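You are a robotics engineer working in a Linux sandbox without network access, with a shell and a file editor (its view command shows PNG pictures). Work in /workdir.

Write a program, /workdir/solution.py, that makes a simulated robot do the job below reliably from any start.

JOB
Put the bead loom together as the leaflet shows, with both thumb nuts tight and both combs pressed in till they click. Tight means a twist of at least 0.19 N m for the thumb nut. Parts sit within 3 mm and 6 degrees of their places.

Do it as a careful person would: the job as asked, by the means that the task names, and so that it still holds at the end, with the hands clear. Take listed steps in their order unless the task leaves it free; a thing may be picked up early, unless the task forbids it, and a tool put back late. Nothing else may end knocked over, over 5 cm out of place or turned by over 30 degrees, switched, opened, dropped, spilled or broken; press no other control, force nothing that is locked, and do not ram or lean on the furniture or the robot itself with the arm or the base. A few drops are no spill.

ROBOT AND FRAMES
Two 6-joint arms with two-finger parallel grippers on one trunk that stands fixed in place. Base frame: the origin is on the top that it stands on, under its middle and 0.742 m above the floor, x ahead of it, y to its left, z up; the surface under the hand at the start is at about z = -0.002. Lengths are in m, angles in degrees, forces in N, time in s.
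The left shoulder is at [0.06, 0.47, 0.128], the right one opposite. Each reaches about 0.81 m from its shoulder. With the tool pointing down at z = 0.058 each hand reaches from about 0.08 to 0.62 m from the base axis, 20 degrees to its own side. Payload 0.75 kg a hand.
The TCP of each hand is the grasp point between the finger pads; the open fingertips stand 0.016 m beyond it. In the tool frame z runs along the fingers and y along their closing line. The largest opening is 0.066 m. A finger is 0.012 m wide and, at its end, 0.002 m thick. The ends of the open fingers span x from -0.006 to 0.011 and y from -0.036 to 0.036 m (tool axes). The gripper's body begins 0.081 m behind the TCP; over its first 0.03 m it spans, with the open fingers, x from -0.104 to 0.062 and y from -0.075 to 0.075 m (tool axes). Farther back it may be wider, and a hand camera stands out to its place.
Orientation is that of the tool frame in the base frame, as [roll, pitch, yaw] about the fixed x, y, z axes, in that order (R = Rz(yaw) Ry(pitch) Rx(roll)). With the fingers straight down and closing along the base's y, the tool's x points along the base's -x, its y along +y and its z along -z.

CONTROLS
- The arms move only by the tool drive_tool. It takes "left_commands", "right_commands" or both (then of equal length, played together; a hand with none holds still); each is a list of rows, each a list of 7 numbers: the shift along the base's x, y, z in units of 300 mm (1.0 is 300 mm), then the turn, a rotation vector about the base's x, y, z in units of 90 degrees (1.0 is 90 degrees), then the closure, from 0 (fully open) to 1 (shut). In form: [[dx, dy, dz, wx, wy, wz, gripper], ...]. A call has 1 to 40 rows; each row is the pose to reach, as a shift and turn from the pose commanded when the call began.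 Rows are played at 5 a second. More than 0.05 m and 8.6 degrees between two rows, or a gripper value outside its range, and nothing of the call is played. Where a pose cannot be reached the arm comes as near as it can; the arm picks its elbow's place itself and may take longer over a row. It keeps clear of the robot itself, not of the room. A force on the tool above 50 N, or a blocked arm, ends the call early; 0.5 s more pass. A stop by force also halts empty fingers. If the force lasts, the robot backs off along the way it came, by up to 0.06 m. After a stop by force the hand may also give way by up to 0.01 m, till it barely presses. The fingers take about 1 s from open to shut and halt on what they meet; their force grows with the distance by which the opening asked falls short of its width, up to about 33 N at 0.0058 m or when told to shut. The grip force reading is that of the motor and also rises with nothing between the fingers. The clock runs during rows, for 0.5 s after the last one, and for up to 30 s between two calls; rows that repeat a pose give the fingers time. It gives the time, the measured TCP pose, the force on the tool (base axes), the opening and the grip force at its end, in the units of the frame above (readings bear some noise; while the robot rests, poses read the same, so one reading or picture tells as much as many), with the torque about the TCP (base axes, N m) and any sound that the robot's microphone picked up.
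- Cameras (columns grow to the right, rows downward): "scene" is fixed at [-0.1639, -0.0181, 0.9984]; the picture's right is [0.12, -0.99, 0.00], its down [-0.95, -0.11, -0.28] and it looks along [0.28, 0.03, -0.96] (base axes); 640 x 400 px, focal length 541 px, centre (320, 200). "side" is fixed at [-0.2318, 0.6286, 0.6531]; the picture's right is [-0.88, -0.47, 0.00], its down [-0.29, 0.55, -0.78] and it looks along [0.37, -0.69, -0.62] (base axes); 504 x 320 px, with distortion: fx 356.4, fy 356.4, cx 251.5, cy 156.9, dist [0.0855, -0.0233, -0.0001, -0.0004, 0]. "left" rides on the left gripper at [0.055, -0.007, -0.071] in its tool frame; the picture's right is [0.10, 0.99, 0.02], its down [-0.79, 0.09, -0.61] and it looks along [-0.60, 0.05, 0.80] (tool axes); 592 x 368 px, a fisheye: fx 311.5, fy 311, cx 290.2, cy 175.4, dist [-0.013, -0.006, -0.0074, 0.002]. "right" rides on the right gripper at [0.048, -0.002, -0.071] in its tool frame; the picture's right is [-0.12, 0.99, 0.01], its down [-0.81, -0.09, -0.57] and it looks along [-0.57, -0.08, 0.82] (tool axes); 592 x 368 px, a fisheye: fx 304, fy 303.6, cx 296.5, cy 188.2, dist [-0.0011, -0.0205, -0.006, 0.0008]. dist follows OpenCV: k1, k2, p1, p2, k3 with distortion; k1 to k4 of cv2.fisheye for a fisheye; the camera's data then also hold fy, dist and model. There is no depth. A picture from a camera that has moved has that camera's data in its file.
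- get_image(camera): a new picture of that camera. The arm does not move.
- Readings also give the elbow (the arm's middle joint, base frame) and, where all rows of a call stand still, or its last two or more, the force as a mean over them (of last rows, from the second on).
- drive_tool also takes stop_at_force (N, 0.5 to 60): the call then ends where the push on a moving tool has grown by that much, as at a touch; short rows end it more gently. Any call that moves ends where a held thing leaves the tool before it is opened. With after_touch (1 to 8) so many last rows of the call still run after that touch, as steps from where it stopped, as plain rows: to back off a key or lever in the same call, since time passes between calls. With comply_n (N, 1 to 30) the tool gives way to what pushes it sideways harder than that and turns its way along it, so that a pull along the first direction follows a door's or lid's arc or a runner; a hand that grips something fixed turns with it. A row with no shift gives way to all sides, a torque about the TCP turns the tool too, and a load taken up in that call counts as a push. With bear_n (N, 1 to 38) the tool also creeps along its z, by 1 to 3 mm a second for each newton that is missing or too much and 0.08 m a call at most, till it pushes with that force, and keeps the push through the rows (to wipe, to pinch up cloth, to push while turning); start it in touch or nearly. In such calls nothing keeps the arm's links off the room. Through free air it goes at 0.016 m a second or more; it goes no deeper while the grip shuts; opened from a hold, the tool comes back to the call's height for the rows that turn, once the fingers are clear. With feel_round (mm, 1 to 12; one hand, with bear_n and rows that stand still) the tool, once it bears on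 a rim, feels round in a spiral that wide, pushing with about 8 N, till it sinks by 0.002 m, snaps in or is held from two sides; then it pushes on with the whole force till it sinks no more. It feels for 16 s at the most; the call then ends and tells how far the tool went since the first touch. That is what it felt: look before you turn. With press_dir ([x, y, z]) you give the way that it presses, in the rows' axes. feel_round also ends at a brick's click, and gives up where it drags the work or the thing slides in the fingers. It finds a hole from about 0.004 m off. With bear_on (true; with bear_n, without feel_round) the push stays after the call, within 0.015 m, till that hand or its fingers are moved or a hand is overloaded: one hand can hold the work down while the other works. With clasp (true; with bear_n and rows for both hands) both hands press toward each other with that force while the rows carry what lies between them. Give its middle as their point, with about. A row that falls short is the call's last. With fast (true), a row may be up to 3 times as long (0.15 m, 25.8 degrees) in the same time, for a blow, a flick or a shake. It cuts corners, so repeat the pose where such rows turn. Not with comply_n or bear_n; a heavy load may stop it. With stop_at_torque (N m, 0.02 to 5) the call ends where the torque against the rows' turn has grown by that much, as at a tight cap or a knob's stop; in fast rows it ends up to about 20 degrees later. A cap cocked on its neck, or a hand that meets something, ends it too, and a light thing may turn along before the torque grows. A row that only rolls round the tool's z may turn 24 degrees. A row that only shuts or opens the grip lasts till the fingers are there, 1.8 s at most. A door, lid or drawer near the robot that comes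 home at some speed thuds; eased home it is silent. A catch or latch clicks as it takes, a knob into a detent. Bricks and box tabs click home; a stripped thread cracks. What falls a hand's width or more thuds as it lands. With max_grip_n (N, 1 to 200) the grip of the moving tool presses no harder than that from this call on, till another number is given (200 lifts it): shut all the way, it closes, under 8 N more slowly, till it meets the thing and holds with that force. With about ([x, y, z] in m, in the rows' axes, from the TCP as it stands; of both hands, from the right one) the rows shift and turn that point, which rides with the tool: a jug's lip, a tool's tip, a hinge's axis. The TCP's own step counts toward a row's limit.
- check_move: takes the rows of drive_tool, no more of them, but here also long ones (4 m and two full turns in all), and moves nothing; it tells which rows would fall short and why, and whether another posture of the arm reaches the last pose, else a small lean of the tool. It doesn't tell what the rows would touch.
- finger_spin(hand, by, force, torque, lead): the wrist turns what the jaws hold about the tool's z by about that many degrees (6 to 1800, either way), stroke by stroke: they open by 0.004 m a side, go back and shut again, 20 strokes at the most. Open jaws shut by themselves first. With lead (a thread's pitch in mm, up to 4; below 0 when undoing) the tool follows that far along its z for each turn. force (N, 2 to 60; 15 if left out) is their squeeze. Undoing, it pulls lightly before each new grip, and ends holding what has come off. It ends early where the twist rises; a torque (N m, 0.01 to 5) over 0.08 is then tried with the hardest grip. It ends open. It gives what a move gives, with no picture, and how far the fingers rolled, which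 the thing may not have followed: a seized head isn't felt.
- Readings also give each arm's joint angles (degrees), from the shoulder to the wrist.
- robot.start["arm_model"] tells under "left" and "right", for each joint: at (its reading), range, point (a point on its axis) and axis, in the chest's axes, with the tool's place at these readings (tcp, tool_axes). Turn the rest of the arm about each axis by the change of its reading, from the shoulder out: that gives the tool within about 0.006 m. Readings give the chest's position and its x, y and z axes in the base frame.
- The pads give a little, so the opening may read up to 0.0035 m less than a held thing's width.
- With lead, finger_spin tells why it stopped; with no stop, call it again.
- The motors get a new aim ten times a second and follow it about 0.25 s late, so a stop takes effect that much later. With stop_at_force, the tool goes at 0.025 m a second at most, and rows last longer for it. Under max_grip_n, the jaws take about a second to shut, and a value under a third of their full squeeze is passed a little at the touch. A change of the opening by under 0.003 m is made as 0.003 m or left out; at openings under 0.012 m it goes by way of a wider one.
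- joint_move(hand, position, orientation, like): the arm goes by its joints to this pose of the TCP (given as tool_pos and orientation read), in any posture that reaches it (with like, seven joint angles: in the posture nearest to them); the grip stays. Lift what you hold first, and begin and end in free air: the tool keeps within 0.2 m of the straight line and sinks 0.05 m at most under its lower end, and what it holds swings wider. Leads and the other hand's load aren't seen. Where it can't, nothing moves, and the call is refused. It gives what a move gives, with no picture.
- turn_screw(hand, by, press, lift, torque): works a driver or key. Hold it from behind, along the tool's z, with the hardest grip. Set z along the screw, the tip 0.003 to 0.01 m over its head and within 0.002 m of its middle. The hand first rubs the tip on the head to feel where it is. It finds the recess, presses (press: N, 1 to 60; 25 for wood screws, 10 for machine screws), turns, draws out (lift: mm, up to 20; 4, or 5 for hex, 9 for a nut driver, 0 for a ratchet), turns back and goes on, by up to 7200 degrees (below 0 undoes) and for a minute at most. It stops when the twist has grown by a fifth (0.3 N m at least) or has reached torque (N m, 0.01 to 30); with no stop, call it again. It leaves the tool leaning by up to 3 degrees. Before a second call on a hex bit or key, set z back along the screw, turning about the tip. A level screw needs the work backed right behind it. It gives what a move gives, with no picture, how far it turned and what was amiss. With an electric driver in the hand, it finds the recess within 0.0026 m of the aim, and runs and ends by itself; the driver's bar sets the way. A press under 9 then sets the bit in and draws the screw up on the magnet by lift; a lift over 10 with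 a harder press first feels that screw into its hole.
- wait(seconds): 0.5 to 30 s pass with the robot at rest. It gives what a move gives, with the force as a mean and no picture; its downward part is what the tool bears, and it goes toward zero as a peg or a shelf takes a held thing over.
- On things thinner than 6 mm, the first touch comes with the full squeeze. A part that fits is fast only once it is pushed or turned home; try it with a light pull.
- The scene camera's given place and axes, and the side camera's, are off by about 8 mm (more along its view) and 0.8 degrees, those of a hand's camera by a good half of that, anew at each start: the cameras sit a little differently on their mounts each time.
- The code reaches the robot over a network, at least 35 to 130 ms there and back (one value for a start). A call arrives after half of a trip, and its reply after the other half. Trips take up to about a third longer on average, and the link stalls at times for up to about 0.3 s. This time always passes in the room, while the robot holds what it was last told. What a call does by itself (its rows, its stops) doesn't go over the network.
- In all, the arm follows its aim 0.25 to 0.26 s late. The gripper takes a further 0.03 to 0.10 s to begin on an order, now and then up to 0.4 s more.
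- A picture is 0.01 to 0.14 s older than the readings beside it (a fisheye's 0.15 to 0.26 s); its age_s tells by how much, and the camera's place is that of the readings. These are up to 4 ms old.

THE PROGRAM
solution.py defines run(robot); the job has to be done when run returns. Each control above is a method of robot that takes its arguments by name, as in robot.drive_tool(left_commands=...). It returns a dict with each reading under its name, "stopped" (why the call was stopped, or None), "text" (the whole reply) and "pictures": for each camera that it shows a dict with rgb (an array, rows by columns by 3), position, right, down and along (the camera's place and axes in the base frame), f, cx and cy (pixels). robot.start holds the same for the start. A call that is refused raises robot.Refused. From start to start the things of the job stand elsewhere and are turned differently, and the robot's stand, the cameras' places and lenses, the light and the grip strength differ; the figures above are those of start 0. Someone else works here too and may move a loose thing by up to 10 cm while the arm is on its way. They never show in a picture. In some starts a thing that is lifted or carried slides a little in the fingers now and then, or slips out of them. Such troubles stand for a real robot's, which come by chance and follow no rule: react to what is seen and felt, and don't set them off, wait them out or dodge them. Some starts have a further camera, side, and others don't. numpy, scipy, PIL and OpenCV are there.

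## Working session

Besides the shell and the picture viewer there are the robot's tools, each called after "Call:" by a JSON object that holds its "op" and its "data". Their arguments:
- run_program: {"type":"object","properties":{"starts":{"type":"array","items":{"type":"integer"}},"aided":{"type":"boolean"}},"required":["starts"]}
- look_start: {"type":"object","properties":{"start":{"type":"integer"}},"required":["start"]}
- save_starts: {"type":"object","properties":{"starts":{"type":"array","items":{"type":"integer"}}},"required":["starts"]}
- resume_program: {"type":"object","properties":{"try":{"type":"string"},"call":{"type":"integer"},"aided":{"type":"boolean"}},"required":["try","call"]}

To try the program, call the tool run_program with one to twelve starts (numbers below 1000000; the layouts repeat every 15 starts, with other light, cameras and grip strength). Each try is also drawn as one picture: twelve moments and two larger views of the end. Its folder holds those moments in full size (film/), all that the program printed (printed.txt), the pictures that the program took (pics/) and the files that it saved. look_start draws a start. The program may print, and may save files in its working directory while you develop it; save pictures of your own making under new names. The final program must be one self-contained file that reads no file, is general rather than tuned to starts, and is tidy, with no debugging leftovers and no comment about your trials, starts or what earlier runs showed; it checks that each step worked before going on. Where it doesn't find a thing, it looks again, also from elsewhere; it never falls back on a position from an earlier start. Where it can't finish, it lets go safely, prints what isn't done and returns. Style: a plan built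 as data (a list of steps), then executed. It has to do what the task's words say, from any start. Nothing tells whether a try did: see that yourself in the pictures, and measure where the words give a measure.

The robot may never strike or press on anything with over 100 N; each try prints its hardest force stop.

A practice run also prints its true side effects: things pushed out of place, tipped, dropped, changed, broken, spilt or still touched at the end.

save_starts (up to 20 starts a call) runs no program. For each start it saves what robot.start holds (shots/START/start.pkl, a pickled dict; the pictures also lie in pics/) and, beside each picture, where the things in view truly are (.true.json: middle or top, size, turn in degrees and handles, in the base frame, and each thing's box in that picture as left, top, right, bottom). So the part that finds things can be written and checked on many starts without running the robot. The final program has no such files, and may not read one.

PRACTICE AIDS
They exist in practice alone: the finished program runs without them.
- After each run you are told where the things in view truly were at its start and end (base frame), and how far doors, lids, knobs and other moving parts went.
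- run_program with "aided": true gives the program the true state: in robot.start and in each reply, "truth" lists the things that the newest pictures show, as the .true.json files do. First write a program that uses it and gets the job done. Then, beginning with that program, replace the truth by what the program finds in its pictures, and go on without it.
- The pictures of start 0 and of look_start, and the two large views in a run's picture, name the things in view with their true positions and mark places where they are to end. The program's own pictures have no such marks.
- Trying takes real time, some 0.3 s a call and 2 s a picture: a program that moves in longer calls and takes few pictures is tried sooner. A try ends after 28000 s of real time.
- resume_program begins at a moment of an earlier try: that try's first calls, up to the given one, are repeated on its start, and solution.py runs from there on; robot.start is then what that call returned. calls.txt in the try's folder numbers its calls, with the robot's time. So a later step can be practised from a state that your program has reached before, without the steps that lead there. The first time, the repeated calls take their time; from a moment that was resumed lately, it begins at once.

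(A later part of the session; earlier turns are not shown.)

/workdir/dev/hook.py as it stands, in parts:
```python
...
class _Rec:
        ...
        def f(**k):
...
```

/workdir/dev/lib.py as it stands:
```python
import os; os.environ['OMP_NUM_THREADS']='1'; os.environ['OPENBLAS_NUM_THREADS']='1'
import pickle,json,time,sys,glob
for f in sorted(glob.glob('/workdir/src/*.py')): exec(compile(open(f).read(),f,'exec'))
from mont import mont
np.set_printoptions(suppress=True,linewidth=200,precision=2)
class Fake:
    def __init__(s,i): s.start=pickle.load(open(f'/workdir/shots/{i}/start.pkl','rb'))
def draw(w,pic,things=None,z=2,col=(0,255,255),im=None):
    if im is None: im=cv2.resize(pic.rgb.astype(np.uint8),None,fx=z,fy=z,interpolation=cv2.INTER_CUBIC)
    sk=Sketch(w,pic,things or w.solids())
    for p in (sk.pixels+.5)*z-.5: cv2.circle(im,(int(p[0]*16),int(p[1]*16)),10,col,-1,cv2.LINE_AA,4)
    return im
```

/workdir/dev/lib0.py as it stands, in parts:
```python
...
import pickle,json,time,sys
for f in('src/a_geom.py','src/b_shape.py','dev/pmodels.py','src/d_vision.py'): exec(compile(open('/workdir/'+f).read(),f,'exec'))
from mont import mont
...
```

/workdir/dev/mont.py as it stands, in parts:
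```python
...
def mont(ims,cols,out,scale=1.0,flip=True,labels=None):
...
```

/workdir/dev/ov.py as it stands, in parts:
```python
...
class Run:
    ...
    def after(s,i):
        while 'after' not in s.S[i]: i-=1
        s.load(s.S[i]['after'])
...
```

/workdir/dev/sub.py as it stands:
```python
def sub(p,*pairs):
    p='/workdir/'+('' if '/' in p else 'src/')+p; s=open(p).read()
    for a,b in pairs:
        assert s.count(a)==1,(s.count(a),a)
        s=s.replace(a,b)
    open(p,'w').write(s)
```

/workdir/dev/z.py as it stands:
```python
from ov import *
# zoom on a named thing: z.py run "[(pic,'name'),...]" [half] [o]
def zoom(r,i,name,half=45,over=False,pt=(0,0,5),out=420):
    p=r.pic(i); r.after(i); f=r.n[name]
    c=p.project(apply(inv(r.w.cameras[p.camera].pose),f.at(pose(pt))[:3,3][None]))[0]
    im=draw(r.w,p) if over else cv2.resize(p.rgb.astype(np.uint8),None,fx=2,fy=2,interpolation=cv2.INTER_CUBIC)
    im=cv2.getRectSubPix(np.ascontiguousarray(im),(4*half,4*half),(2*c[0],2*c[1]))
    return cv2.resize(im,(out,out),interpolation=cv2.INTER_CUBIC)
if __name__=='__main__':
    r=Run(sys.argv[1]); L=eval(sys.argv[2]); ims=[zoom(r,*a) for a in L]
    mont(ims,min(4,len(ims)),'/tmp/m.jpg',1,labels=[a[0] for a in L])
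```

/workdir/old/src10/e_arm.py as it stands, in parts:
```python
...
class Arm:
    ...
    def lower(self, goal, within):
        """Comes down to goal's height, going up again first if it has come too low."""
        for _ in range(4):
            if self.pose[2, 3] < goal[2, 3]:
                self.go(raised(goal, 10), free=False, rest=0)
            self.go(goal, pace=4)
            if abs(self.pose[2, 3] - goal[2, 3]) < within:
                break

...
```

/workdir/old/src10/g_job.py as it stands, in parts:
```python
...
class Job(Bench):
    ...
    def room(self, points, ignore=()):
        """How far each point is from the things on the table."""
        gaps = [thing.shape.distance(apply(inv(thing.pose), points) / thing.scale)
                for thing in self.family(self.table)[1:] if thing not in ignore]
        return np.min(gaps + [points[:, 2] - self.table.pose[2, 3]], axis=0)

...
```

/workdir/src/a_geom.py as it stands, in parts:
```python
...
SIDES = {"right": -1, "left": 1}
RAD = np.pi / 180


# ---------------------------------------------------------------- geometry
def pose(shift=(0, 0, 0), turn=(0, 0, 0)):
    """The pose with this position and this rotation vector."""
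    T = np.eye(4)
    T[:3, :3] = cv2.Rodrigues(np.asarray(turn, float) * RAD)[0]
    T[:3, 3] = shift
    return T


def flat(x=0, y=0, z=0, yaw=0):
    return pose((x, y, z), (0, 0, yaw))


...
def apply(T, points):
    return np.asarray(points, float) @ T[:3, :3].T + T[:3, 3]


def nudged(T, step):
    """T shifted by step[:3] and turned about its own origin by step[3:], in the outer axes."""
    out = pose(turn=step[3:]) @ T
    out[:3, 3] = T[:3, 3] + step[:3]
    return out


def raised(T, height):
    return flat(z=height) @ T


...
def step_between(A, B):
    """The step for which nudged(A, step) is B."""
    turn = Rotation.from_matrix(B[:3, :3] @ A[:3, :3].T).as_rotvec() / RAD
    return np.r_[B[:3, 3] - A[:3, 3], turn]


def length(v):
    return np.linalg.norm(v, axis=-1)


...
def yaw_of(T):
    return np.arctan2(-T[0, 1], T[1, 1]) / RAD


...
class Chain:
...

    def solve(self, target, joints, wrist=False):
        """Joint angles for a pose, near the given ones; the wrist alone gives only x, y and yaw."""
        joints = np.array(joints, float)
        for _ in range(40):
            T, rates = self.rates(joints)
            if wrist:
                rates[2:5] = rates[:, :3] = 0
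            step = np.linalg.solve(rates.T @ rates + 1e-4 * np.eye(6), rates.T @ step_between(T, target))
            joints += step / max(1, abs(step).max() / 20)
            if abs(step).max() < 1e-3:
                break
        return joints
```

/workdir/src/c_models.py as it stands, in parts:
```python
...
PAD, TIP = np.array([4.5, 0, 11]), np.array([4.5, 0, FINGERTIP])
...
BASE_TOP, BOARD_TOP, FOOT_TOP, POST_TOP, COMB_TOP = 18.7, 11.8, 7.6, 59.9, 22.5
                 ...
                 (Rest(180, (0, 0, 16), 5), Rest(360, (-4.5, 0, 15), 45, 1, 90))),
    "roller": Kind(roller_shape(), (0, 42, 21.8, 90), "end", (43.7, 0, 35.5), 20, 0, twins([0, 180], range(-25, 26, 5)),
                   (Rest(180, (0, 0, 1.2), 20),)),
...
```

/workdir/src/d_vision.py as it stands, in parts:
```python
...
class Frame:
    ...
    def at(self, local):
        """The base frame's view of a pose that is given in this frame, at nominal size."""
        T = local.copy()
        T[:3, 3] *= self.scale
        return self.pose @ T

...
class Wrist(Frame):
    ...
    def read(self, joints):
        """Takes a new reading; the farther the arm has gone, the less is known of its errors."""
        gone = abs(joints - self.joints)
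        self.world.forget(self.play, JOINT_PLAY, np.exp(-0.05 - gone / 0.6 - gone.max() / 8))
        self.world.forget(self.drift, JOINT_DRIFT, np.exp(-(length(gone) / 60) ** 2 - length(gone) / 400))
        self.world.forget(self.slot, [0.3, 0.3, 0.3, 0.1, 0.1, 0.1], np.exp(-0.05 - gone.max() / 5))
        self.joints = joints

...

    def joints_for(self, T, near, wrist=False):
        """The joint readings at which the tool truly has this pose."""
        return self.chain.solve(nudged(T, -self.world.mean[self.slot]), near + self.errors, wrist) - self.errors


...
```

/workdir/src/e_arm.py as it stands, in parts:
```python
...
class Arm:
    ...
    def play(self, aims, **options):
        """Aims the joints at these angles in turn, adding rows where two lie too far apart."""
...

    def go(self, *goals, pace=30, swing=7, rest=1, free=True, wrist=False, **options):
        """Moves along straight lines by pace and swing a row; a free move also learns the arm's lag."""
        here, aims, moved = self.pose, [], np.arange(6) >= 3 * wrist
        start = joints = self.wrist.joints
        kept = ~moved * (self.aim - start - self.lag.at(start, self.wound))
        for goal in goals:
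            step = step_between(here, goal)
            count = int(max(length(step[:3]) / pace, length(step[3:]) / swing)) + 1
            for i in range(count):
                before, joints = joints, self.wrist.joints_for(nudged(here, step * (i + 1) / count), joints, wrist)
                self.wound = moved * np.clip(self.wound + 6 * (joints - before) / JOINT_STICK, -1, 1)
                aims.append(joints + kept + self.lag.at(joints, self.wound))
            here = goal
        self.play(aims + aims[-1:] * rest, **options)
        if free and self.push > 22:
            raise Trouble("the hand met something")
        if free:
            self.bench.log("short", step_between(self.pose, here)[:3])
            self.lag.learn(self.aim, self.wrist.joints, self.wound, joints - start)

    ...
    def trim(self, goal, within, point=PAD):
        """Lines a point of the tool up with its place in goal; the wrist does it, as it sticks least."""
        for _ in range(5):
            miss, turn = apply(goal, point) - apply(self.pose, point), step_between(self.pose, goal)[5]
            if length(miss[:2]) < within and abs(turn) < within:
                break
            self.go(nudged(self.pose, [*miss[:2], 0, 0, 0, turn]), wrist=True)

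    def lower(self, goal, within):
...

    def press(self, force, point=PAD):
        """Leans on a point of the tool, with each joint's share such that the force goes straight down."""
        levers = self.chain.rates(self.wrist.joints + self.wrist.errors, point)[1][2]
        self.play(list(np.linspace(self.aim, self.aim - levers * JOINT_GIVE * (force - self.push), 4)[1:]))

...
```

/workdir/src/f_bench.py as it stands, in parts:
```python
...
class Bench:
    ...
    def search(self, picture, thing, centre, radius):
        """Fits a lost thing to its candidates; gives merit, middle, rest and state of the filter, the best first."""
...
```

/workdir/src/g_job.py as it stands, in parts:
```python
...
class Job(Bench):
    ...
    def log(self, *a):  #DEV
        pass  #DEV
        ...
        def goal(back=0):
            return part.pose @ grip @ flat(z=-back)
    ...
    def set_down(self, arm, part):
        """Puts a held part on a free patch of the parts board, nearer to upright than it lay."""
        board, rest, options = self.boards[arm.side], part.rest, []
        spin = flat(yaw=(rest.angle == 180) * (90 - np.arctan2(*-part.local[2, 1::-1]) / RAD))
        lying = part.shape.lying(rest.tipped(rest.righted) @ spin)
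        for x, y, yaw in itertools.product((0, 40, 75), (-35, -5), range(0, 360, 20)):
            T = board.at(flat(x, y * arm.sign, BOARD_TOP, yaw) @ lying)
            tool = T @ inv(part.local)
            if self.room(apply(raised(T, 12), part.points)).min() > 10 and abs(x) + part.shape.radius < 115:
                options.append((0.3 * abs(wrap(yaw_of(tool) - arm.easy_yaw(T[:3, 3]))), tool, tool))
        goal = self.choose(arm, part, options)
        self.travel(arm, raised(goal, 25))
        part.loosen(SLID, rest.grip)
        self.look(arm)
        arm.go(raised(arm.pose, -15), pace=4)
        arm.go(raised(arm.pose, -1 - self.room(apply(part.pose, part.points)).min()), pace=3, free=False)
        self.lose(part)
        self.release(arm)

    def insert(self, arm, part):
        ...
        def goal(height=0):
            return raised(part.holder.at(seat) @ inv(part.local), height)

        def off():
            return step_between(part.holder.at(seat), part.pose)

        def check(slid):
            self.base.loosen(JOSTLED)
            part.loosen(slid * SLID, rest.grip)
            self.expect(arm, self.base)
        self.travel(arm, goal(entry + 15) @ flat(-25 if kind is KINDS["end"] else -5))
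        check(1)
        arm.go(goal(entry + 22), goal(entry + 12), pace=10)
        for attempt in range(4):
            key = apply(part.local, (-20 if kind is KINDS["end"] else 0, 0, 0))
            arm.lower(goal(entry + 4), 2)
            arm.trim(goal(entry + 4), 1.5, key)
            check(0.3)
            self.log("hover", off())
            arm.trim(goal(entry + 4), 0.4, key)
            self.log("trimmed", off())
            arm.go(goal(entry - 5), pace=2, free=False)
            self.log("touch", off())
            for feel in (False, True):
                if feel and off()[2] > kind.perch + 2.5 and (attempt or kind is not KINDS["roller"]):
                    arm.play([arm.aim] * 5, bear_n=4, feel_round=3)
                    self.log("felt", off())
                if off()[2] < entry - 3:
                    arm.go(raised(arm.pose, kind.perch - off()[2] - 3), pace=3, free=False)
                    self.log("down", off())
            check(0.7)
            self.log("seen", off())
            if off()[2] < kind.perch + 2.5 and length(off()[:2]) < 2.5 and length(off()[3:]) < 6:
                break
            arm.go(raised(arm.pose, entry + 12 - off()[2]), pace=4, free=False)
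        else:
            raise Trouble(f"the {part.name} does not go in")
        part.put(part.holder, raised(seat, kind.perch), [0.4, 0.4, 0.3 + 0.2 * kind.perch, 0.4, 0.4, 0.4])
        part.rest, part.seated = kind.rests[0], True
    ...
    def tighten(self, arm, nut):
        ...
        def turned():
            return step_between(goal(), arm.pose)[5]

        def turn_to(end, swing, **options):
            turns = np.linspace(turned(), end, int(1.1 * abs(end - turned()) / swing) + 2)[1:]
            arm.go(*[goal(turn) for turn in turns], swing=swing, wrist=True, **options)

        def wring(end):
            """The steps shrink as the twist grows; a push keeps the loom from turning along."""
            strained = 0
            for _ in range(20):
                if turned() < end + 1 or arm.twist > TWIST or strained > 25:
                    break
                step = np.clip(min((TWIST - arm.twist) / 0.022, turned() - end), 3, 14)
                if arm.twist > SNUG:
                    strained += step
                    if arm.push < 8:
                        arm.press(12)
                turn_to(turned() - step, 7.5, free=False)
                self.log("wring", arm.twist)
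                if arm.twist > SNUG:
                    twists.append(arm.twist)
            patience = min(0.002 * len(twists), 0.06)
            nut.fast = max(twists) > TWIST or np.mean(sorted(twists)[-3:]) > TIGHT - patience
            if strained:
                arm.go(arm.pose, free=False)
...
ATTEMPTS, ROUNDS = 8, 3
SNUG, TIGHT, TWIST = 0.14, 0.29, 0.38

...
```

```bash
cd /workdir && mkdir -p old/src13 && cp src/*.py old/src13/ && ls runs/013_start10 && cat > dev/st.py <<'E'
import sys,re,glob,numpy as np
for d in sorted(glob.glob(f'/workdir/runs/{sys.argv[1]}*')):
    T=open(d+'/trace.txt').read(); out=[]
    for blk in T.split('# STEP ')[1:]:
        a,side,part=blk.split('\n')[0].split(); s=f"{side[0].upper()}{part[:2]}"
        if a=='fit':
            s+=f"{blk.count('# hover')}"+'f'*blk.count('# felt')
            m=re.search(r'# in hand \[(.*?)\]',blk)
            if m:
                v=np.array(m.group(1).split(),float)
                if max(abs(v[:3]))>3 or max(abs(v[3:]))>4: s+=f"(slid {v.round().astype(int).tolist()})"
            n=len(re.findall('max_grip_n',blk))
            if n>1: s+=f'(grips {n})'
        if a=='tighten':
            w=sorted(float(x) for x in re.findall(r'# wring (\S+)',blk)); s=f"T{len(re.findall('# at',blk))}:"+','.join(f"{x*100:.0f}" for x in w[:-4:-1])
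        if a=='click': s='C'+(re.findall(r'# pressed (\d+)',blk) or [''])[-1]
        s+=''.join('~'+x[:22] for x in re.findall(r"heard: ([^'\"]*)",blk))
        s+=''.join(' !'+x[:60]+'!' for x in re.findall(r'# TROUBLE (?:the )?(.*)',blk))
        if '# FOUND' in blk: s='found>'+s
        if '# BERTH' in blk: s='berth>'+s
        out.append(s)
    se=[float(a) for a,b in re.findall(r'# seated (\S+) (\S+)',T) if float(b)>20]; lk=[float(a) for a in re.findall(r'# look \w[\w ]* (\S+\.\S+) \d',T)]
    F=max(np.linalg.norm(np.array(x.split(','),float)) for x in re.findall(r'F=\[(.*?)\]',T))
    print(d.split('start')[-1],' '.join(out),f"| seat {min(se or [0])} look {min(lk)} F {F:.0f}")
E
python3 dev/st.py 013
```

```text
calls.txt
film
film.png
joints.pkl
pics
printed.txt
snap.pkl
solution.py
trace.txt
10 Ren3fff Len1 Rnu1 T35:39,37,24 Lnu1 T34:40,38,36 Rco1f~snap Lco1f~snap Rro3ff Lro2 Rsp1 | seat 0.48 look 0.51 F 28
11 Ren1 Len1 Rnu1 T39:39,36,34 Lnu1 T40:46,37,12 Rco1f C32~snap Lco3ff C32~snap Rro1 Lro1 Rsp1f | seat 0.54 look 0.47 F 33
12 Ren1 Len1 Rnu1f T35:40,37,33 Lnu1 T37:40,35,14 Rco1f~snap Lco1f~snap Rro2f Lro1 Rsp1 | seat 0.47 look 0.48 F 25
13 Ren1 Len1 Rnu1 T40:42,38,37 Lnu1 T41:52,26,11 Rco1 C26~snap Lco1f~snap Rro3f Lro2 Rsp1 | seat 0.47 look 0.51 F 39
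14 Ren0 !right end is not where it was! found>Ren1 Len1 Rnu1f T27:32,27,24 Lnu1 T27:32,28,26 Rco1f~snap Lco1f C26~snap Rro2f Lro4ff Rsp1f | seat 0.54 look 0.15 F 25
16 Ren1 Len1 Rnu1 T28:46,36,36 Lnu1 T28:40,36,35 Rco1f C38~snap Lco1 C38~snap Rro2 Lro4ff Rsp2ff | seat 0.5 look 0.53 F 43
17 Ren2f Len1f Rnu1 T28:38,27,25 Lnu1f T27:31,31,27 Rco1f~snap Lco1f~snap Rro1 Lro1 Rsp1 | seat 0.49 look 0.49 F 20
18 Ren1 Len1 Rnu1f T25:39,38,36 Lnu1f T25:32,30,30 Rco1 C14~snap Lco1f~snap Rro3ff Lro1 Rsp1f | seat 0.47 look 0.47 F 24
19 Ren1f Len1 Rnu1 T43:32,29,28 Lnu1 T41:39,36,32 Rco1f~snap Lco1f~snap Rro1 Lro1 Rsp1 | seat 0.45 look 0.52 F 18
24 Ren1 Len1 Rnu1 T35:42,38,36 Lnu1 T35:44,35,35 Rco1f~snap Lco1f C20~snap Rro2f Lro3f Rsp1 | seat 0.5 look 0.49 F 41
```

View /workdir/runs/013_start17/film.png

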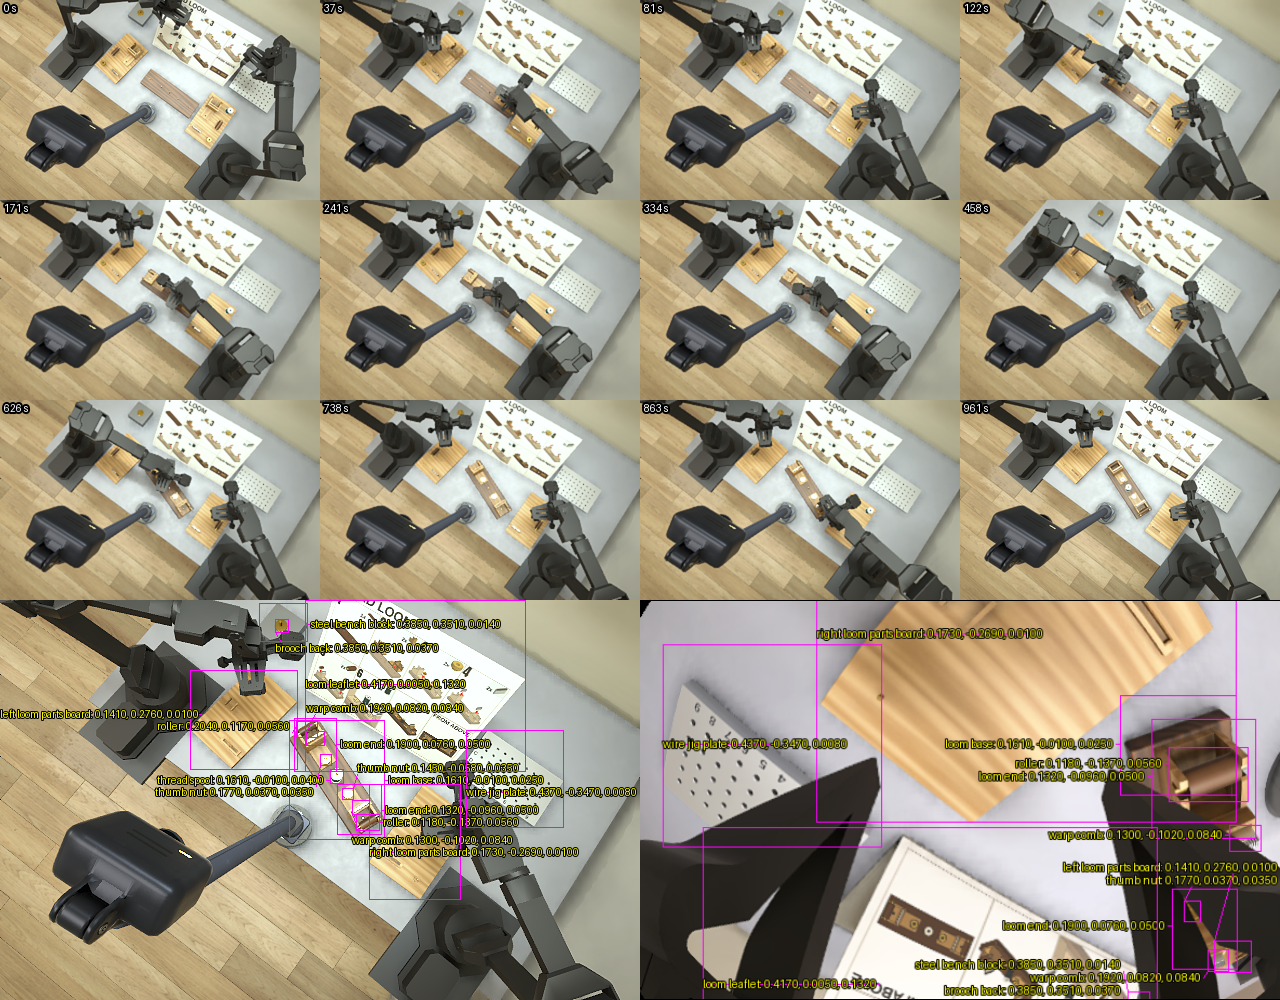

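```bash
cd /workdir && for r in 10 13 14 16 24; do python3 dev/br.py 013_start$r "STEP fit right roller" "STEP fit right spool" | sed -e 's/| P[0-9]* //g' -e 's/| look [a-z ]*[0-9.]* [0-9] //g' -e 's/| c //g' -e 's/| hover [^|]*//g' -e 's/[0-9]*:bear[^|]*| //g' -e 's/.*in hand [^|]*|//' -e 's/| seated.*//' -E -e 's/ -?[0-9.]+ -?[0-9.]+ -?[0-9.]+\]/]/g' | cut -c1-900; done
```

```text
 chose 19.8 21.4 19.8 0.0 | trimmed [-0.6 0.0 23.2] | touch [0.9 1.3 16.3] | seen [0.6 1.4 16.6] | trimmed [0.2 0.7 23.9] | touch [0.9 2.1 16.8] | felt [-1.8 5.9 10.1] | down [-1.3 5.7 9.2] | seen [-0.3 2.0 11.1] | trimmed [0.3 -0.2 23.3] | touch [-0.7 -0.1 16.3] | felt [-0.2 0.1 -0.1] | down [-0.1 0.1 -0.1] | seen [-0.6 -0.5 1.0] 
 chose 19.8 21.2 19.8 0.0 | trimmed [0.2 -0.2 21.3] | touch [1.0 -0.5 16.5] | seen [1.2 -0.2 16.8] | trimmed [-0.3 0.3 22.0] | touch [-0.3 0.0 13.3] | down [-0.5 -0.2 0.2] | down [-0.5 -0.3 0.2] | seen [-0.4 0.4 0.6] 

 chose 14.5 -9.5 14.5 0.0 | trimmed [-0.3 -0.3 25.9] | touch [0.2 1.9 15.4] | down [0.2 2.2 8.9] | down [-0.1 2.1 6.2] | seen [0.1 0.1 10.9] | trimmed [0.3 -0.2 22.9] | touch [0.5 3.4 17.5] | down [0.9 5.4 6.6] | felt [-0.8 2.5 -0.7] | down [-0.9 2.6 -1.5] | seen [-1.0 0.0 6.0] | trimmed [-0.1 -0.1 25.0] | touch [0.2 -0.7 16.2] | down [0.3 -0.2 0.1] | down [0.3 -0.2 0.1] | seen [0.5 -0.1 0.4] 
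 chose 17.5 -9.4 14.8 0.3 | trimmed [-0.2 0.3 25.1] | touch [0.2 -0.2 18.1] | down [0.0 0.3 9.0] | down [-0.0 -0.1 8.4] | seen [-0.3 1.7 12.9] | trimmed [0.3 -0.3 26.5] | touch [-0.6 0.8 15.9] | down [-0.8 0.8 0.0] | down [-0.8 0.7 0.0] | seen [-0.7 0.4 0.3] 

 chose 19.7 -8.6 19.6 0.0 | trimmed [0.3 0.1 22.7] | touch [0.6 1.2 16.9] | seen [0.5 1.1 17.4] | trimmed [-0.1 -0.1 22.2] | touch [0.8 0.3 17.6] | felt [-0.5 1.4 9.2] | down [-0.5 0.9 -0.2] | seen [-0.7 -0.3 0.7] 
 chose 18.4 -8.2 14.7 0.4 | trimmed [0.2 0.2 24.4] | touch [2.4 -0.6 17.2] | seen [2.5 -0.2 17.4] | trimmed [-0.3 0.0 24.2] | touch [1.1 -0.7 17.1] | felt [1.0 -1.2 14.3] | down [2.1 -2.1 10.1] | seen [1.4 -0.6 14.9] | trimmed [0.3 0.1 23.8] | touch [-1.4 0.1 16.8] | felt [-0.4 -0.3 14.1] | down [-0.9 -1.3 0.0] | seen [0.1 1.1 7.6] | trimmed [-0.1 -0.2 23.8] | touch [-0.1 0.2 15.4] | down [-0.9 -0.1 0.2] | down [-0.8 -0.1 0.1] | seen [-0.7 0.1 0.4] 

 chose 19.7 2.2 19.7 0.0 | trimmed [-0.8 -0.9 23.4] | touch [-0.6 0.3 17.9] | seen [0.7 0.2 17.4] | trimmed [-0.2 0.0 22.0] | touch [-0.3 -1.3 14.6] | down [-0.2 -0.3 0.5] | down [-0.1 -0.1 0.5] | seen [0.3 -0.6 1.0] 
 chose 19.5 2.0 19.5 0.0 | trimmed [0.3 0.2 23.6] | touch [0.0 -0.6 17.3] | seen [1.7 -0.1 17.8] | trimmed [-0.1 0.1 22.0] | touch [-0.2 -0.5 17.3] | felt [-3.4 0.9 8.9] | down [-3.5 -0.3 4.2] | seen [-0.5 0.5 5.5] | trimmed [0.1 0.2 23.3] | touch [0.2 -1.5 18.4] | felt [1.7 -5.3 13.9] | down [1.5 -5.8 12.2] | seen [1.0 -3.1 14.0] | trimmed [-0.1 0.3 22.9] | touch [0.4 0.3 14.9] | down [1.1 -0.0 1.5] | down [1.1 -0.2 1.4] | seen [0.6 0.3 0.7] 

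 chose 19.5 19.2 19.5 0.0 | trimmed [-0.0 -0.2 23.7] | touch [0.1 0.9 17.5] | seen [0.4 1.0 17.4] | trimmed [0.3 -0.1 23.8] | touch [0.2 1.0 16.2] | down [-0.6 3.7 12.7] | felt [0.8 1.3 -0.3] | down [0.9 1.2 -0.4] | seen [0.5 -0.1 0.6] 
 chose 25.5 19.5 14.7 1.1 | trimmed [0.1 0.3 23.4] | touch [-0.1 -1.3 14.8] | down [0.4 -4.1 11.4] | down [1.1 -7.6 10.6] | seen [-0.2 -1.5 12.2] | trimmed [0.3 -0.2 24.1] | touch [0.7 -0.2 18.1] | felt [-1.6 -1.8 3.9] | down [-1.4 -1.9 3.8] | seen [-0.5 0.2 4.3] | trimmed [0.1 0.2 23.1] | touch [0.1 0.6 10.4] | down [-0.2 0.8 1.0] | down [-0.3 0.7 0.9] | seen [-0.2 0.4 0.9] 
```

```bash
cd /workdir/dev && cat > zz.py <<'E'
from z import *
ims=[];ims2=[]
for run,name,k in (('013_start14','left roller',2),('013_start14','left roller',3),('013_start16','left roller',2),('013_start16','left roller',3)):
    r=Run(run)
    idx=[i for i,s in enumerate(r.S) if any(f[0]==[name] for f in s['fits'][1:])]
    ims.append(zoom(r,idx[k],name,105,False,(0,0,-3),440)); ims2.append(zoom(r,idx[k],name,105,True,(0,0,-3),440))
mont(ims+ims2,4,'/tmp/m.jpg',1)
E
python3 zz.py
```

```text
(no output)
```

View /tmp/m.jpg

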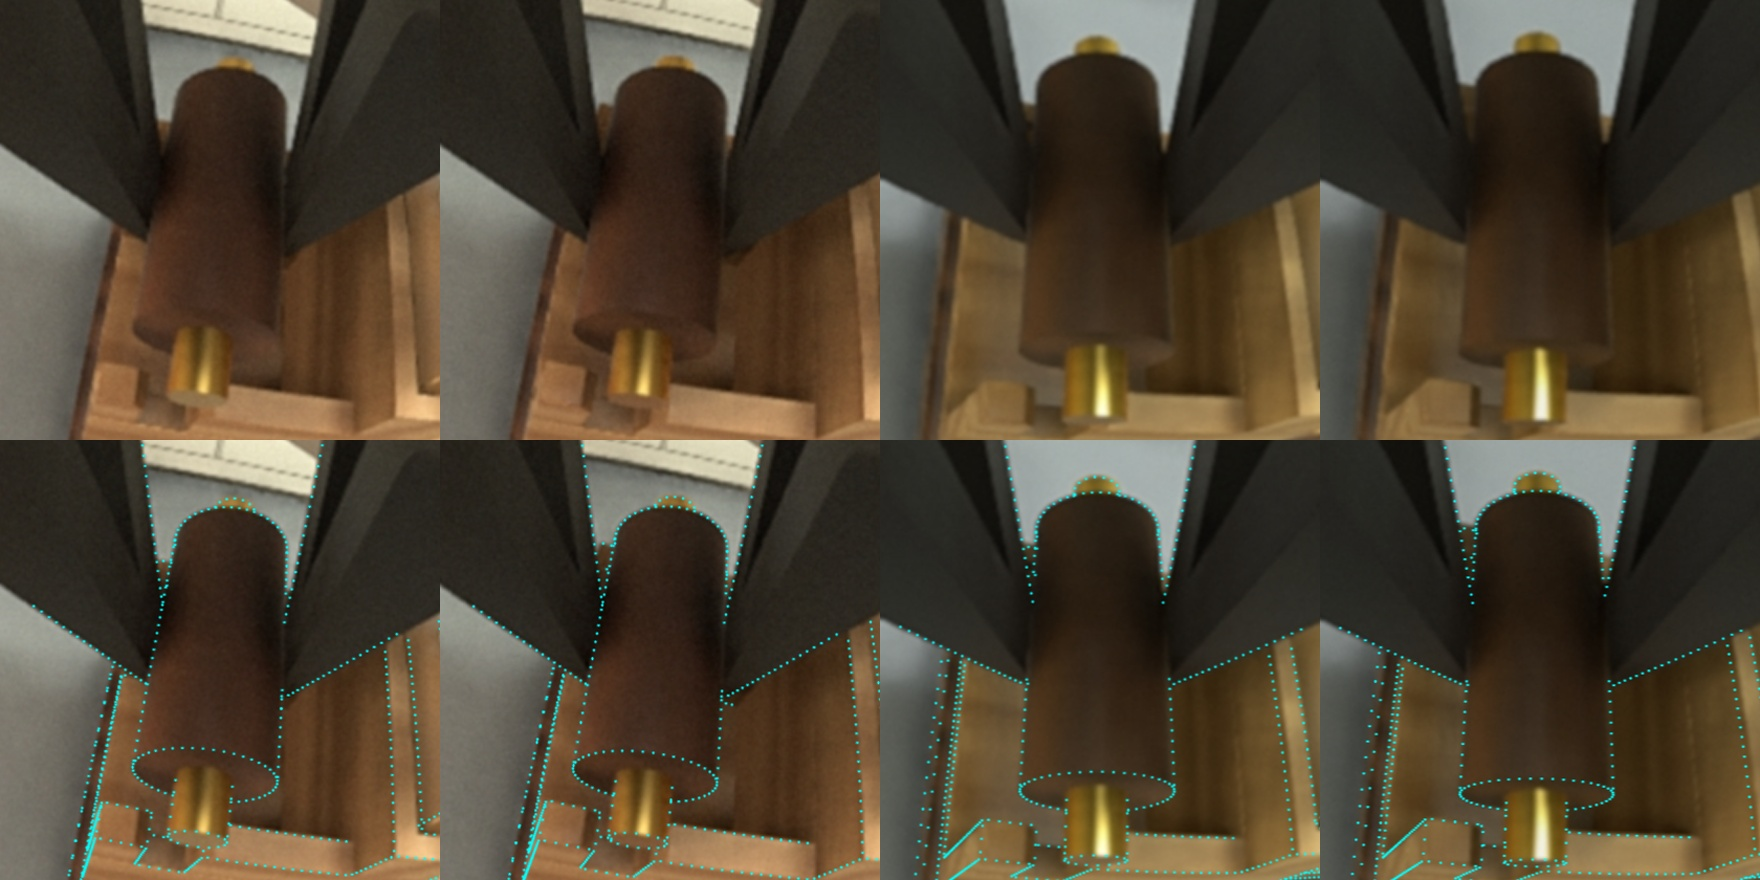

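```bash
cd /workdir && cat > dev/ins.py <<'E'
import sys,re,glob,numpy as np
for d in sorted(glob.glob(f'/workdir/runs/{sys.argv[1]}*')):
    T=open(d+'/trace.txt').read()
    for blk in T.split('# STEP ')[1:]:
        a,side,part=blk.split('\n')[0].split()
        if a!='fit' or part not in sys.argv[2]: continue
        out=[]
        for l in blk.split('\n'):
            m=re.search(r'F=\[(.*?)\]',l)
            if m: F=np.array(m.group(1).split(','),float)
            m=re.search(r'# (trimmed|touch|down|felt|seen) \[(.*?)\]',l)
            if m:
                v=np.array(m.group(2).split(),float); k=m.group(1)
                out.append({'trimmed':'|| ','touch':'t','down':'d','felt':'f','seen':'S'}[k]+(f"{v[2]:.0f}" if k=='trimmed' else f"{v[2]:.1f}({v[0]:.0f},{v[1]:.0f})"+(f"F{F[2]:.0f}" if k!='seen' else '')))
        if out: print(d.split('start')[-1],side[0]+part[:2],' '.join(out))
E
python3 dev/ins.py 013 roller
```

```text
10 rro || 23 t16.3(1,1)F11 S16.6(1,1) || 24 t16.8(1,2)F10 f10.1(-2,6)F-0 d9.2(-1,6)F26 S11.1(-0,2) || 23 t16.3(-1,-0)F4 f-0.1(-0,0)F3 d-0.1(-0,0)F10 S1.0(-1,-0)
10 lro || 21 t16.5(1,-1)F12 S16.8(1,-0) || 22 t13.3(-0,0)F4 d0.2(-0,-0)F23 d0.2(-0,-0)F19 S0.6(-0,0)
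11 rro || 26 t16.0(-0,1)F5 d-0.1(-0,3)F14 d-0.1(-0,3)F11 S0.6(-1,-0)
11 lro || 25 t15.9(1,0)F5 d0.1(1,-0)F18 d0.1(1,-0)F15 S0.4(1,-0)
12 rro || 25 t15.1(1,1)F3 d0.4(0,2)F19 d0.4(0,2)F10 S2.6(-2,0) || 23 t18.0(-0,-0)F11 f0.5(0,-0)F2 d0.5(0,-0)F15 S-0.1(0,-0)
12 lro || 25 t17.5(-0,-0)F5 d-0.1(0,-0)F11 d-0.2(0,-0)F11 S0.3(1,-0)
13 rro || 26 t15.4(0,2)F6 d8.9(0,2)F32 d6.2(-0,2)F28 S10.9(0,0) || 23 t17.5(0,3)F5 d6.6(1,5)F30 f-0.7(-1,2)F1 d-1.5(-1,3)F4 S6.0(-1,0) || 25 t16.2(0,-1)F6 d0.1(0,-0)F17 d0.1(0,-0)F21 S0.4(0,-0)
13 lro || 25 t18.1(0,-0)F8 d9.0(0,0)F32 d8.4(-0,-0)F35 S12.9(-0,2) || 27 t15.9(-1,1)F6 d0.0(-1,1)F20 d0.0(-1,1)F19 S0.3(-1,0)
14 rro || 23 t16.9(1,1)F8 S17.4(1,1) || 22 t17.6(1,0)F9 f9.2(-0,1)F2 d-0.2(-0,1)F9 S0.7(-1,-0)
14 lro || 24 t17.2(2,-1)F10 S17.4(2,-0) || 24 t17.1(1,-1)F10 f14.3(1,-1)F4 d10.1(2,-2)F23 S14.9(1,-1) || 24 t16.8(-1,0)F8 f14.1(-0,-0)F5 d0.0(-1,-1)F11 S7.6(0,1) || 24 t15.4(-0,0)F4 d0.2(-1,-0)F15 d0.1(-1,-0)F13 S0.4(-1,0)
16 rro || 23 t17.9(-1,0)F14 S17.4(1,0) || 22 t14.6(-0,-1)F4 d0.5(-0,-0)F11 d0.5(-0,-0)F14 S1.0(0,-1)
16 lro || 24 t17.3(0,-1)F15 S17.8(2,-0) || 22 t17.3(-0,-1)F16 f8.9(-3,1)F1 d4.2(-3,-0)F23 S5.5(-0,1) || 23 t18.4(0,-1)F15 f13.9(2,-5)F2 d12.2(2,-6)F37 S14.0(1,-3) || 23 t14.9(0,0)F5 d1.5(1,-0)F16 d1.4(1,-0)F21 S0.7(1,0)
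17 rro || 24 t14.4(-0,1)F5 d-0.4(-0,1)F14 d-0.4(-0,1)F15 S0.3(-1,0)
17 lro || 24 t15.2(-0,1)F4 d-0.2(-1,1)F9 d-0.3(-1,1)F13 S0.4(-0,0)
18 rro || 23 t13.1(0,2)F5 d-4.3(1,4)F4 d-4.0(0,4)F-1 S5.7(-0,-0) || 23 t12.8(0,2)F3 d2.9(2,5)F20 f-7.6(1,4)F3 d-5.0(2,4)F-9 S4.1(-1,-0) || 23 t17.0(1,0)F11 f1.4(-1,2)F2 d0.7(-0,3)F13 S1.2(-0,-0)
18 lro || 23 t15.7(0,-0)F6 d0.2(1,-0)F15 d0.2(1,-0)F14 S0.3(1,0)
19 rro || 25 t16.3(-1,1)F4 d-0.3(-1,0)F16 d-0.3(-0,0)F16 S1.6(-1,-1)
19 lro || 26 t16.6(-1,-0)F4 d0.2(-1,-1)F15 d-0.0(-1,-1)F16 S0.2(-1,-0)
24 rro || 24 t17.5(0,1)F15 S17.4(0,1) || 24 t16.2(0,1)F7 d12.7(-1,4)F38 f-0.3(1,1)F3 d-0.4(1,1)F14 S0.6(1,-0)
24 lro || 23 t14.8(-0,-1)F4 d11.4(0,-4)F32 d10.6(1,-8)F30 S12.2(-0,-1) || 24 t18.1(1,-0)F14 f3.9(-2,-2)F7 d3.8(-1,-2)F29 S4.3(-0,0) || 23 t10.4(0,1)F4 d1.0(-0,1)F27 d0.9(-0,1)F23 S0.9(-0,0)
```

```bash
cd /workdir && cat > dev/drift.py <<'E'
import sys,re,glob,numpy as np
np.set_printoptions(suppress=True,precision=2,linewidth=160)
R=[]
for d in sorted(glob.glob(f'/workdir/runs/{sys.argv[1]}*')):
    T=open(d+'/trace.txt').read()
    for blk in T.split('# STEP ')[1:]:
        a,side,part=blk.split('\n')[0].split(); V={}
        for l in blk.split('\n'):
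            m=re.search(r'p=\[(.*?)\] F=\[(.*?)\]',l)
            if m: p,F=(np.array(x.split(','),float) for x in m.groups())
            m=re.search(r'# (hover|trimmed|touch) \[(.*?)\]',l)
            if m:
                V[m.group(1)]=v=np.array(m.group(2).split(),float)
                if m.group(1)=='touch' and F[2]<8 and 'trimmed' in V:
                    u=p[:2]-[.06,.47*(1 if side=='left' else -1)]; u/=np.linalg.norm(u); M=np.array([u,[-u[1],u[0]]])
                    R.append(np.r_[M@V['hover'][:2],M@V['trimmed'][:2],M@v[:2]]); del V['trimmed']
R=np.array(R); print(len(R),'hover,trimmed,touch (radial,tangential)\nmean',R.mean(0),'\nstd',R.std(0)); print(np.corrcoef(R.T))
E
python3 dev/drift.py 013; cd dev;  cat > zz.py <<'E'
from z import *
ims=[];ims2=[]
for run,name,k in (('013_start18','right roller',2),('013_start18','right roller',3),('013_start14','left roller',7),('013_start13','left roller',3)):
    r=Run(run)
    idx=[i for i,s in enumerate(r.S) if any(f[0]==[name] for f in s['fits'][1:])]
    ims2.append(zoom(r,idx[k],name,135,True,(0,0,-3),440)); print(step_between(np.eye(4),r.n[name].local)[:3])
mont(ims2,4,'/tmp/m.jpg',1)
E
python3 zz.py; python3 br.py 013_start18 "STEP fit right roller" "seen" v | tail -7 | cut -c1-200
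```

```text
69 hover,trimmed,touch (radial,tangential)
mean [ 0.02 -0.07  0.    0.04  0.3   0.09] 
std [0.82 0.8  0.5  0.39 1.   0.47]
[[ 1.   -0.04 -0.02  0.04 -0.2   0.03]
 [-0.04  1.    0.21 -0.14 -0.08 -0.16]
 [-0.02  0.21  1.    0.22 -0.1  -0.02]
 [ 0.04 -0.14  0.22  1.   -0.05 -0.27]
 [-0.2  -0.08 -0.1  -0.05  1.    0.07]
 [ 0.03 -0.16 -0.02 -0.27  0.07  1.  ]]
[ 4.58 -0.   11.11]
[4.77 0.01 0.76]
[ 6.67  0.29 -0.63]
[4.93 0.05 6.38]
525:2 (168.5,-111.2,81.8) F(-2,-2,-3) M0.01 w18.2  | 
526:2 (170.2,-112.0,81.7) F(0,-0,-2) M-0.01 w18.2  | 
527:2 (169.1,-112.5,81.3) F(-0,-2,-3) M0.03 w18.2  | 
528:2 (169.0,-111.8,81.8) F(-2,-0,-1) M0.02 w18.2  | trimmed [-0.7 0.3 22.9 -0.0 0.6 0.1] | 
529:6 (170.1,-110.1,72.0) F(1,0,5) M-0.02 w18.2  | touch [0.5 2.0 13.1 0.1 0.4 -0.2] | 
530:7 (170.6,-108.1,54.7) F(1,-0,4) M0.09 w16.5  | down [1.0 4.0 -4.3 -0.1 0.2 -0.2] | 
531:2 (169.9,-108.2,55.0) F(-1,-7,-1) M0.02 w16.5  | down [0.3 3.8 -4.0 -0.4 0.3 -0.2] | P63 | look base 0.6 1 | look right roller 0.6 3
```

View /tmp/m.jpg

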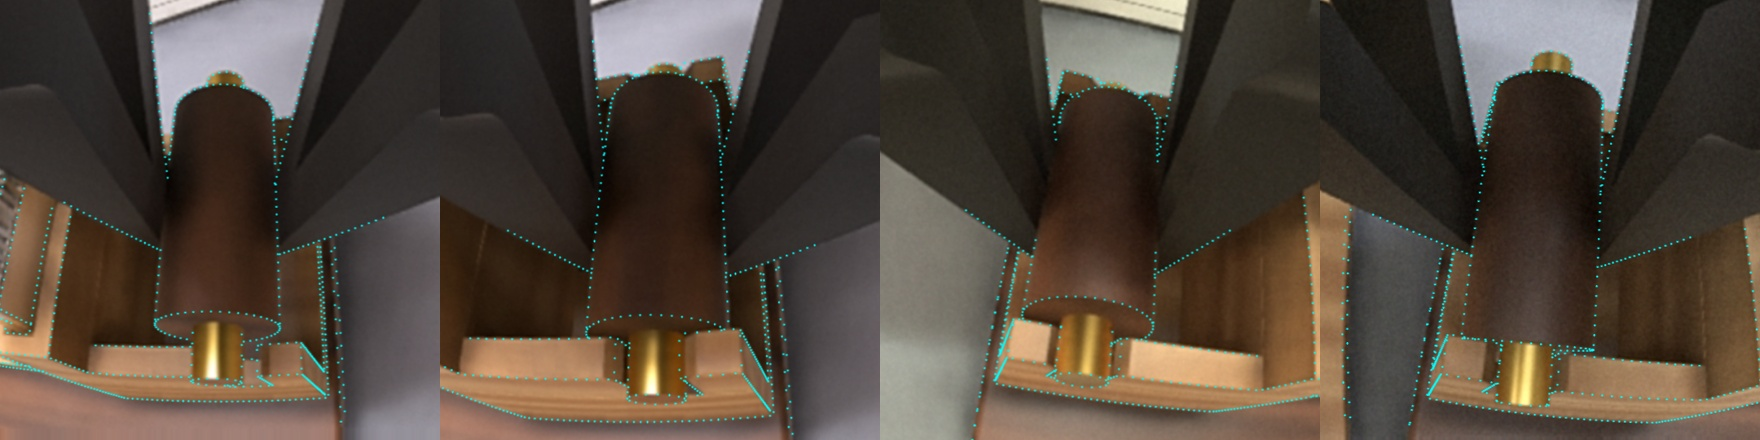

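```bash
cd /workdir/dev && python3 - <<'E'
from sub import sub
sub('a_geom.py',
("RAD = np.pi / 180\n","RAD = np.pi / 180\nWHOLE_ARM, NO_ELBOW, WRIST = np.array([[1, 1, 1, 1, 1, 1], [0, 1, 0, 1, 1, 1], [0, 0, 0, 1, 1, 1]], bool)\n"),
('''    def solve(self, target, joints, wrist=False):
        """Joint angles for a pose, near the given ones; the wrist alone gives only x, y and yaw."""
        joints = np.array(joints, float)
        for _ in range(40):
            T, rates = self.rates(joints)
            if wrist:
                rates[2:5] = rates[:, :3] = 0
            step = np.linalg.solve(rates.T @ rates + 1e-4 * np.eye(6), rates.T @ step_between(T, target))
''','''    def solve(self, target, joints, using=WHOLE_ARM, point=(0, 0, 0)):
        """Joint angles for a pose, near the given ones.

        With fewer joints in use only the yaw and the place of a point are met; the wrist alone leaves its height free.
        """
        joints, wanted = np.array(joints, float), np.array([1, 1, using[1], using[2], using[2], 1])
        for _ in range(40):
            T, rates = self.rates(joints, point)
            rates *= np.outer(wanted, using)
            miss = step_between(T @ pose(point), target @ pose(point))
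            step = np.linalg.solve(rates.T @ rates + 1e-4 * np.eye(6), rates.T @ miss)
'''))
sub('d_vision.py',
('''    def joints_for(self, T, near, wrist=False):''','''    def joints_for(self, T, near, *how):'''),("near + self.errors, wrist)","near + self.errors, *how)"))
sub('e_arm.py',
('''rest=1, free=True, wrist=False, **options):''','''rest=1, free=True, using=WHOLE_ARM, point=PAD, **options):'''),
('''        here, aims, moved = self.pose, [], np.arange(6) >= 3 * wrist
''','''        here, aims = self.pose, []
'''),("kept = ~moved *","kept = ~using *"),
('''                before, joints = joints, self.wrist.joints_for(nudged(here, step * (i + 1) / count), joints, wrist)
                self.wound = moved *''','''                before, T = joints, nudged(here, step * (i + 1) / count)
                joints = self.wrist.joints_for(T, joints, using, point)
                self.wound = using *'''),
('''            self.go(nudged(self.pose, [*miss[:2], 0, 0, 0, turn]), wrist=True)
''','''            self.go(goal, using=WRIST, point=point)
'''),
('''    def press(self, force, point=PAD):''','''    def sink(self, start, depth, exact=0, point=PAD):
        """Steps down from start till the hand bears; over the exact stretch the elbow, which strays most, rests."""
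        for gone in np.arange(3, depth + 15, 3):
            before = self.pose[2, 3]
            using = NO_ELBOW if gone < exact else WHOLE_ARM
            self.go(raised(start, -gone), pace=2, free=False, using=using, point=point)
            self.bench.log("sink", start[2, 3] - self.pose[2, 3], (apply(self.pose, point) - apply(start, point))[:2])
            if before - self.pose[2, 3] < 1.2 and self.push > 8 or start[2, 3] - self.pose[2, 3] > depth + 2:
                break

    def press(self, force, point=PAD):'''))
s=open('/workdir/src/g_job.py').read()
a=s.index('            arm.go(goal(entry - 5), pace=2, free=False)'); b=s.index('            check(0.7)')
sub('g_job.py',(s[a:b],'''            arm.sink(goal(off()[2]), off()[2] - kind.perch, off()[2] - entry + 7, key)
            self.log("touch", off())
            for _ in range(2):
                if off()[2] > kind.perch + 2.5 and length(off()[:2]) < 5:
                    arm.play([arm.aim] * 5, bear_n=4, feel_round=3, press_dir=[0, 0, -1])
                    self.log("felt", off())
                    arm.sink(arm.pose, off()[2] - kind.perch)
                    self.log("down", off())
'''),("for attempt in range(4):","for _ in range(4):"),("swing=swing, wrist=True,","swing=swing, using=WRIST,"),
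('''        arm.go(raised(arm.pose, -15), pace=4)
        arm.go(raised(arm.pose, -1 - self.room(apply(part.pose, part.points)).min()), pace=3, free=False)
''','''        arm.go(raised(arm.pose, 8 - self.room(apply(part.pose, part.points)).min()), pace=4)
        arm.sink(arm.pose, apply(part.pose, part.points)[:, 2].min() - board.at(flat(z=BOARD_TOP))[2, 3])
'''),
("""                if turned() < end + 1 or arm.twist > TWIST or strained > 25:""","""                if turned() < end + 1 or nut.fast or strained > 25:"""),
("""                    twists.append(arm.twist)
            patience = min(0.002 * len(twists), 0.06)
            nut.fast = max(twists) > TWIST or np.mean(sorted(twists)[-3:]) > TIGHT - patience
""","""                    twists.append(arm.twist)
                    patience = min(0.003 * len(twists), 0.08)
                    nut.fast = arm.twist > TWIST or np.mean(sorted(twists)[-3:]) > TIGHT - patience
"""),("SNUG, TIGHT, TWIST = 0.14, 0.29, 0.38","SNUG, TIGHT, TWIST = 0.14, 0.31, 0.38"))
sub('c_models.py',("(43.7, 0, 35.5), 20, 0,","(43.7, 0, 35.5), 18.5, 0,"))
E
cd .. && ./build.sh; for s in 11 12 17 14; do python3 dev/nut.py 013_start$s 2000 | grep -o '|[-0-9][-0-9 ]*[1-5][0-9] .*$' | tr '\n' ';'; echo; done
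```

```text
undefined {'findall'} set() unused {'tighten', 'click', '__str__', 'report'} set()
|2 5 27 34 36 39 ;|6 -2 11 12 |37 46 ;
|8 37 33 40 ;|3 14 35 40 ;
|13 11 14 25 25 38 27 ;|1 10 2 -1 5 |2 6 -1 8 |3 4 0 0 ;|13 19 17 31 31 15 27 ;
|19 24 32 27 22 8 ;|24 32 28 26 20 16 ;
```

```bash
cd /workdir && sed -i 's/0.14, 0.31, 0.38/0.14, 0.3, 0.38/' src/g_job.py && cd dev && cat > by.py <<'E'
from ov import *
import re
for run in sys.argv[1:]:
    r=Run(run); out=[]
    for l in open(r.dir+'/trace.txt'):
        m=re.search(r'# STEP (\w+) (\w)\w+ (\w\w)',l)
        if m: out.append('|'+m.group(1)[0]+m.group(2).upper()+m.group(3))
        m=re.search(r'image \w+ pic (\d+)',l)
        if m: r.after(int(m.group(1))); y=f"{yaw_of(r.job.base.pose):.0f}"; out+=[y]*(y!=out[-1] if out else 1)
    print(' '.join(out))
E
python3 by.py 013_start17 013_start11 013_start12
```

```text
92 |fRen 92 93 92 |fLen 92 91 |fRnu 91 92 91 92 |tRnu 92 91 75 |fLnu 75 74 |tLnu 74 73 71 |fRco 71 |fLco 71 |fRro 72 |fLro 71 |fRsp 71
82 |fRen 82 |fLen 82 81 82 |fRnu 82 81 82 |tRnu 82 80 79 78 76 |fLnu 76 |tLnu 76 75 74 73 72 71 |fRco 71 |cRco 71 |fLco 71 73 |cLco 73 |fRro 73 |fLro 73 72 |fRsp 72 73
69 |fRen 68 69 |fLen 69 68 |fRnu 69 66 |tRnu 66 65 63 61 62 |fLnu 61 62 61 |tLnu 62 61 60 |fRco 60 61 |fLco 60 |fRro 60 |fLro 60 |fRsp 60
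```

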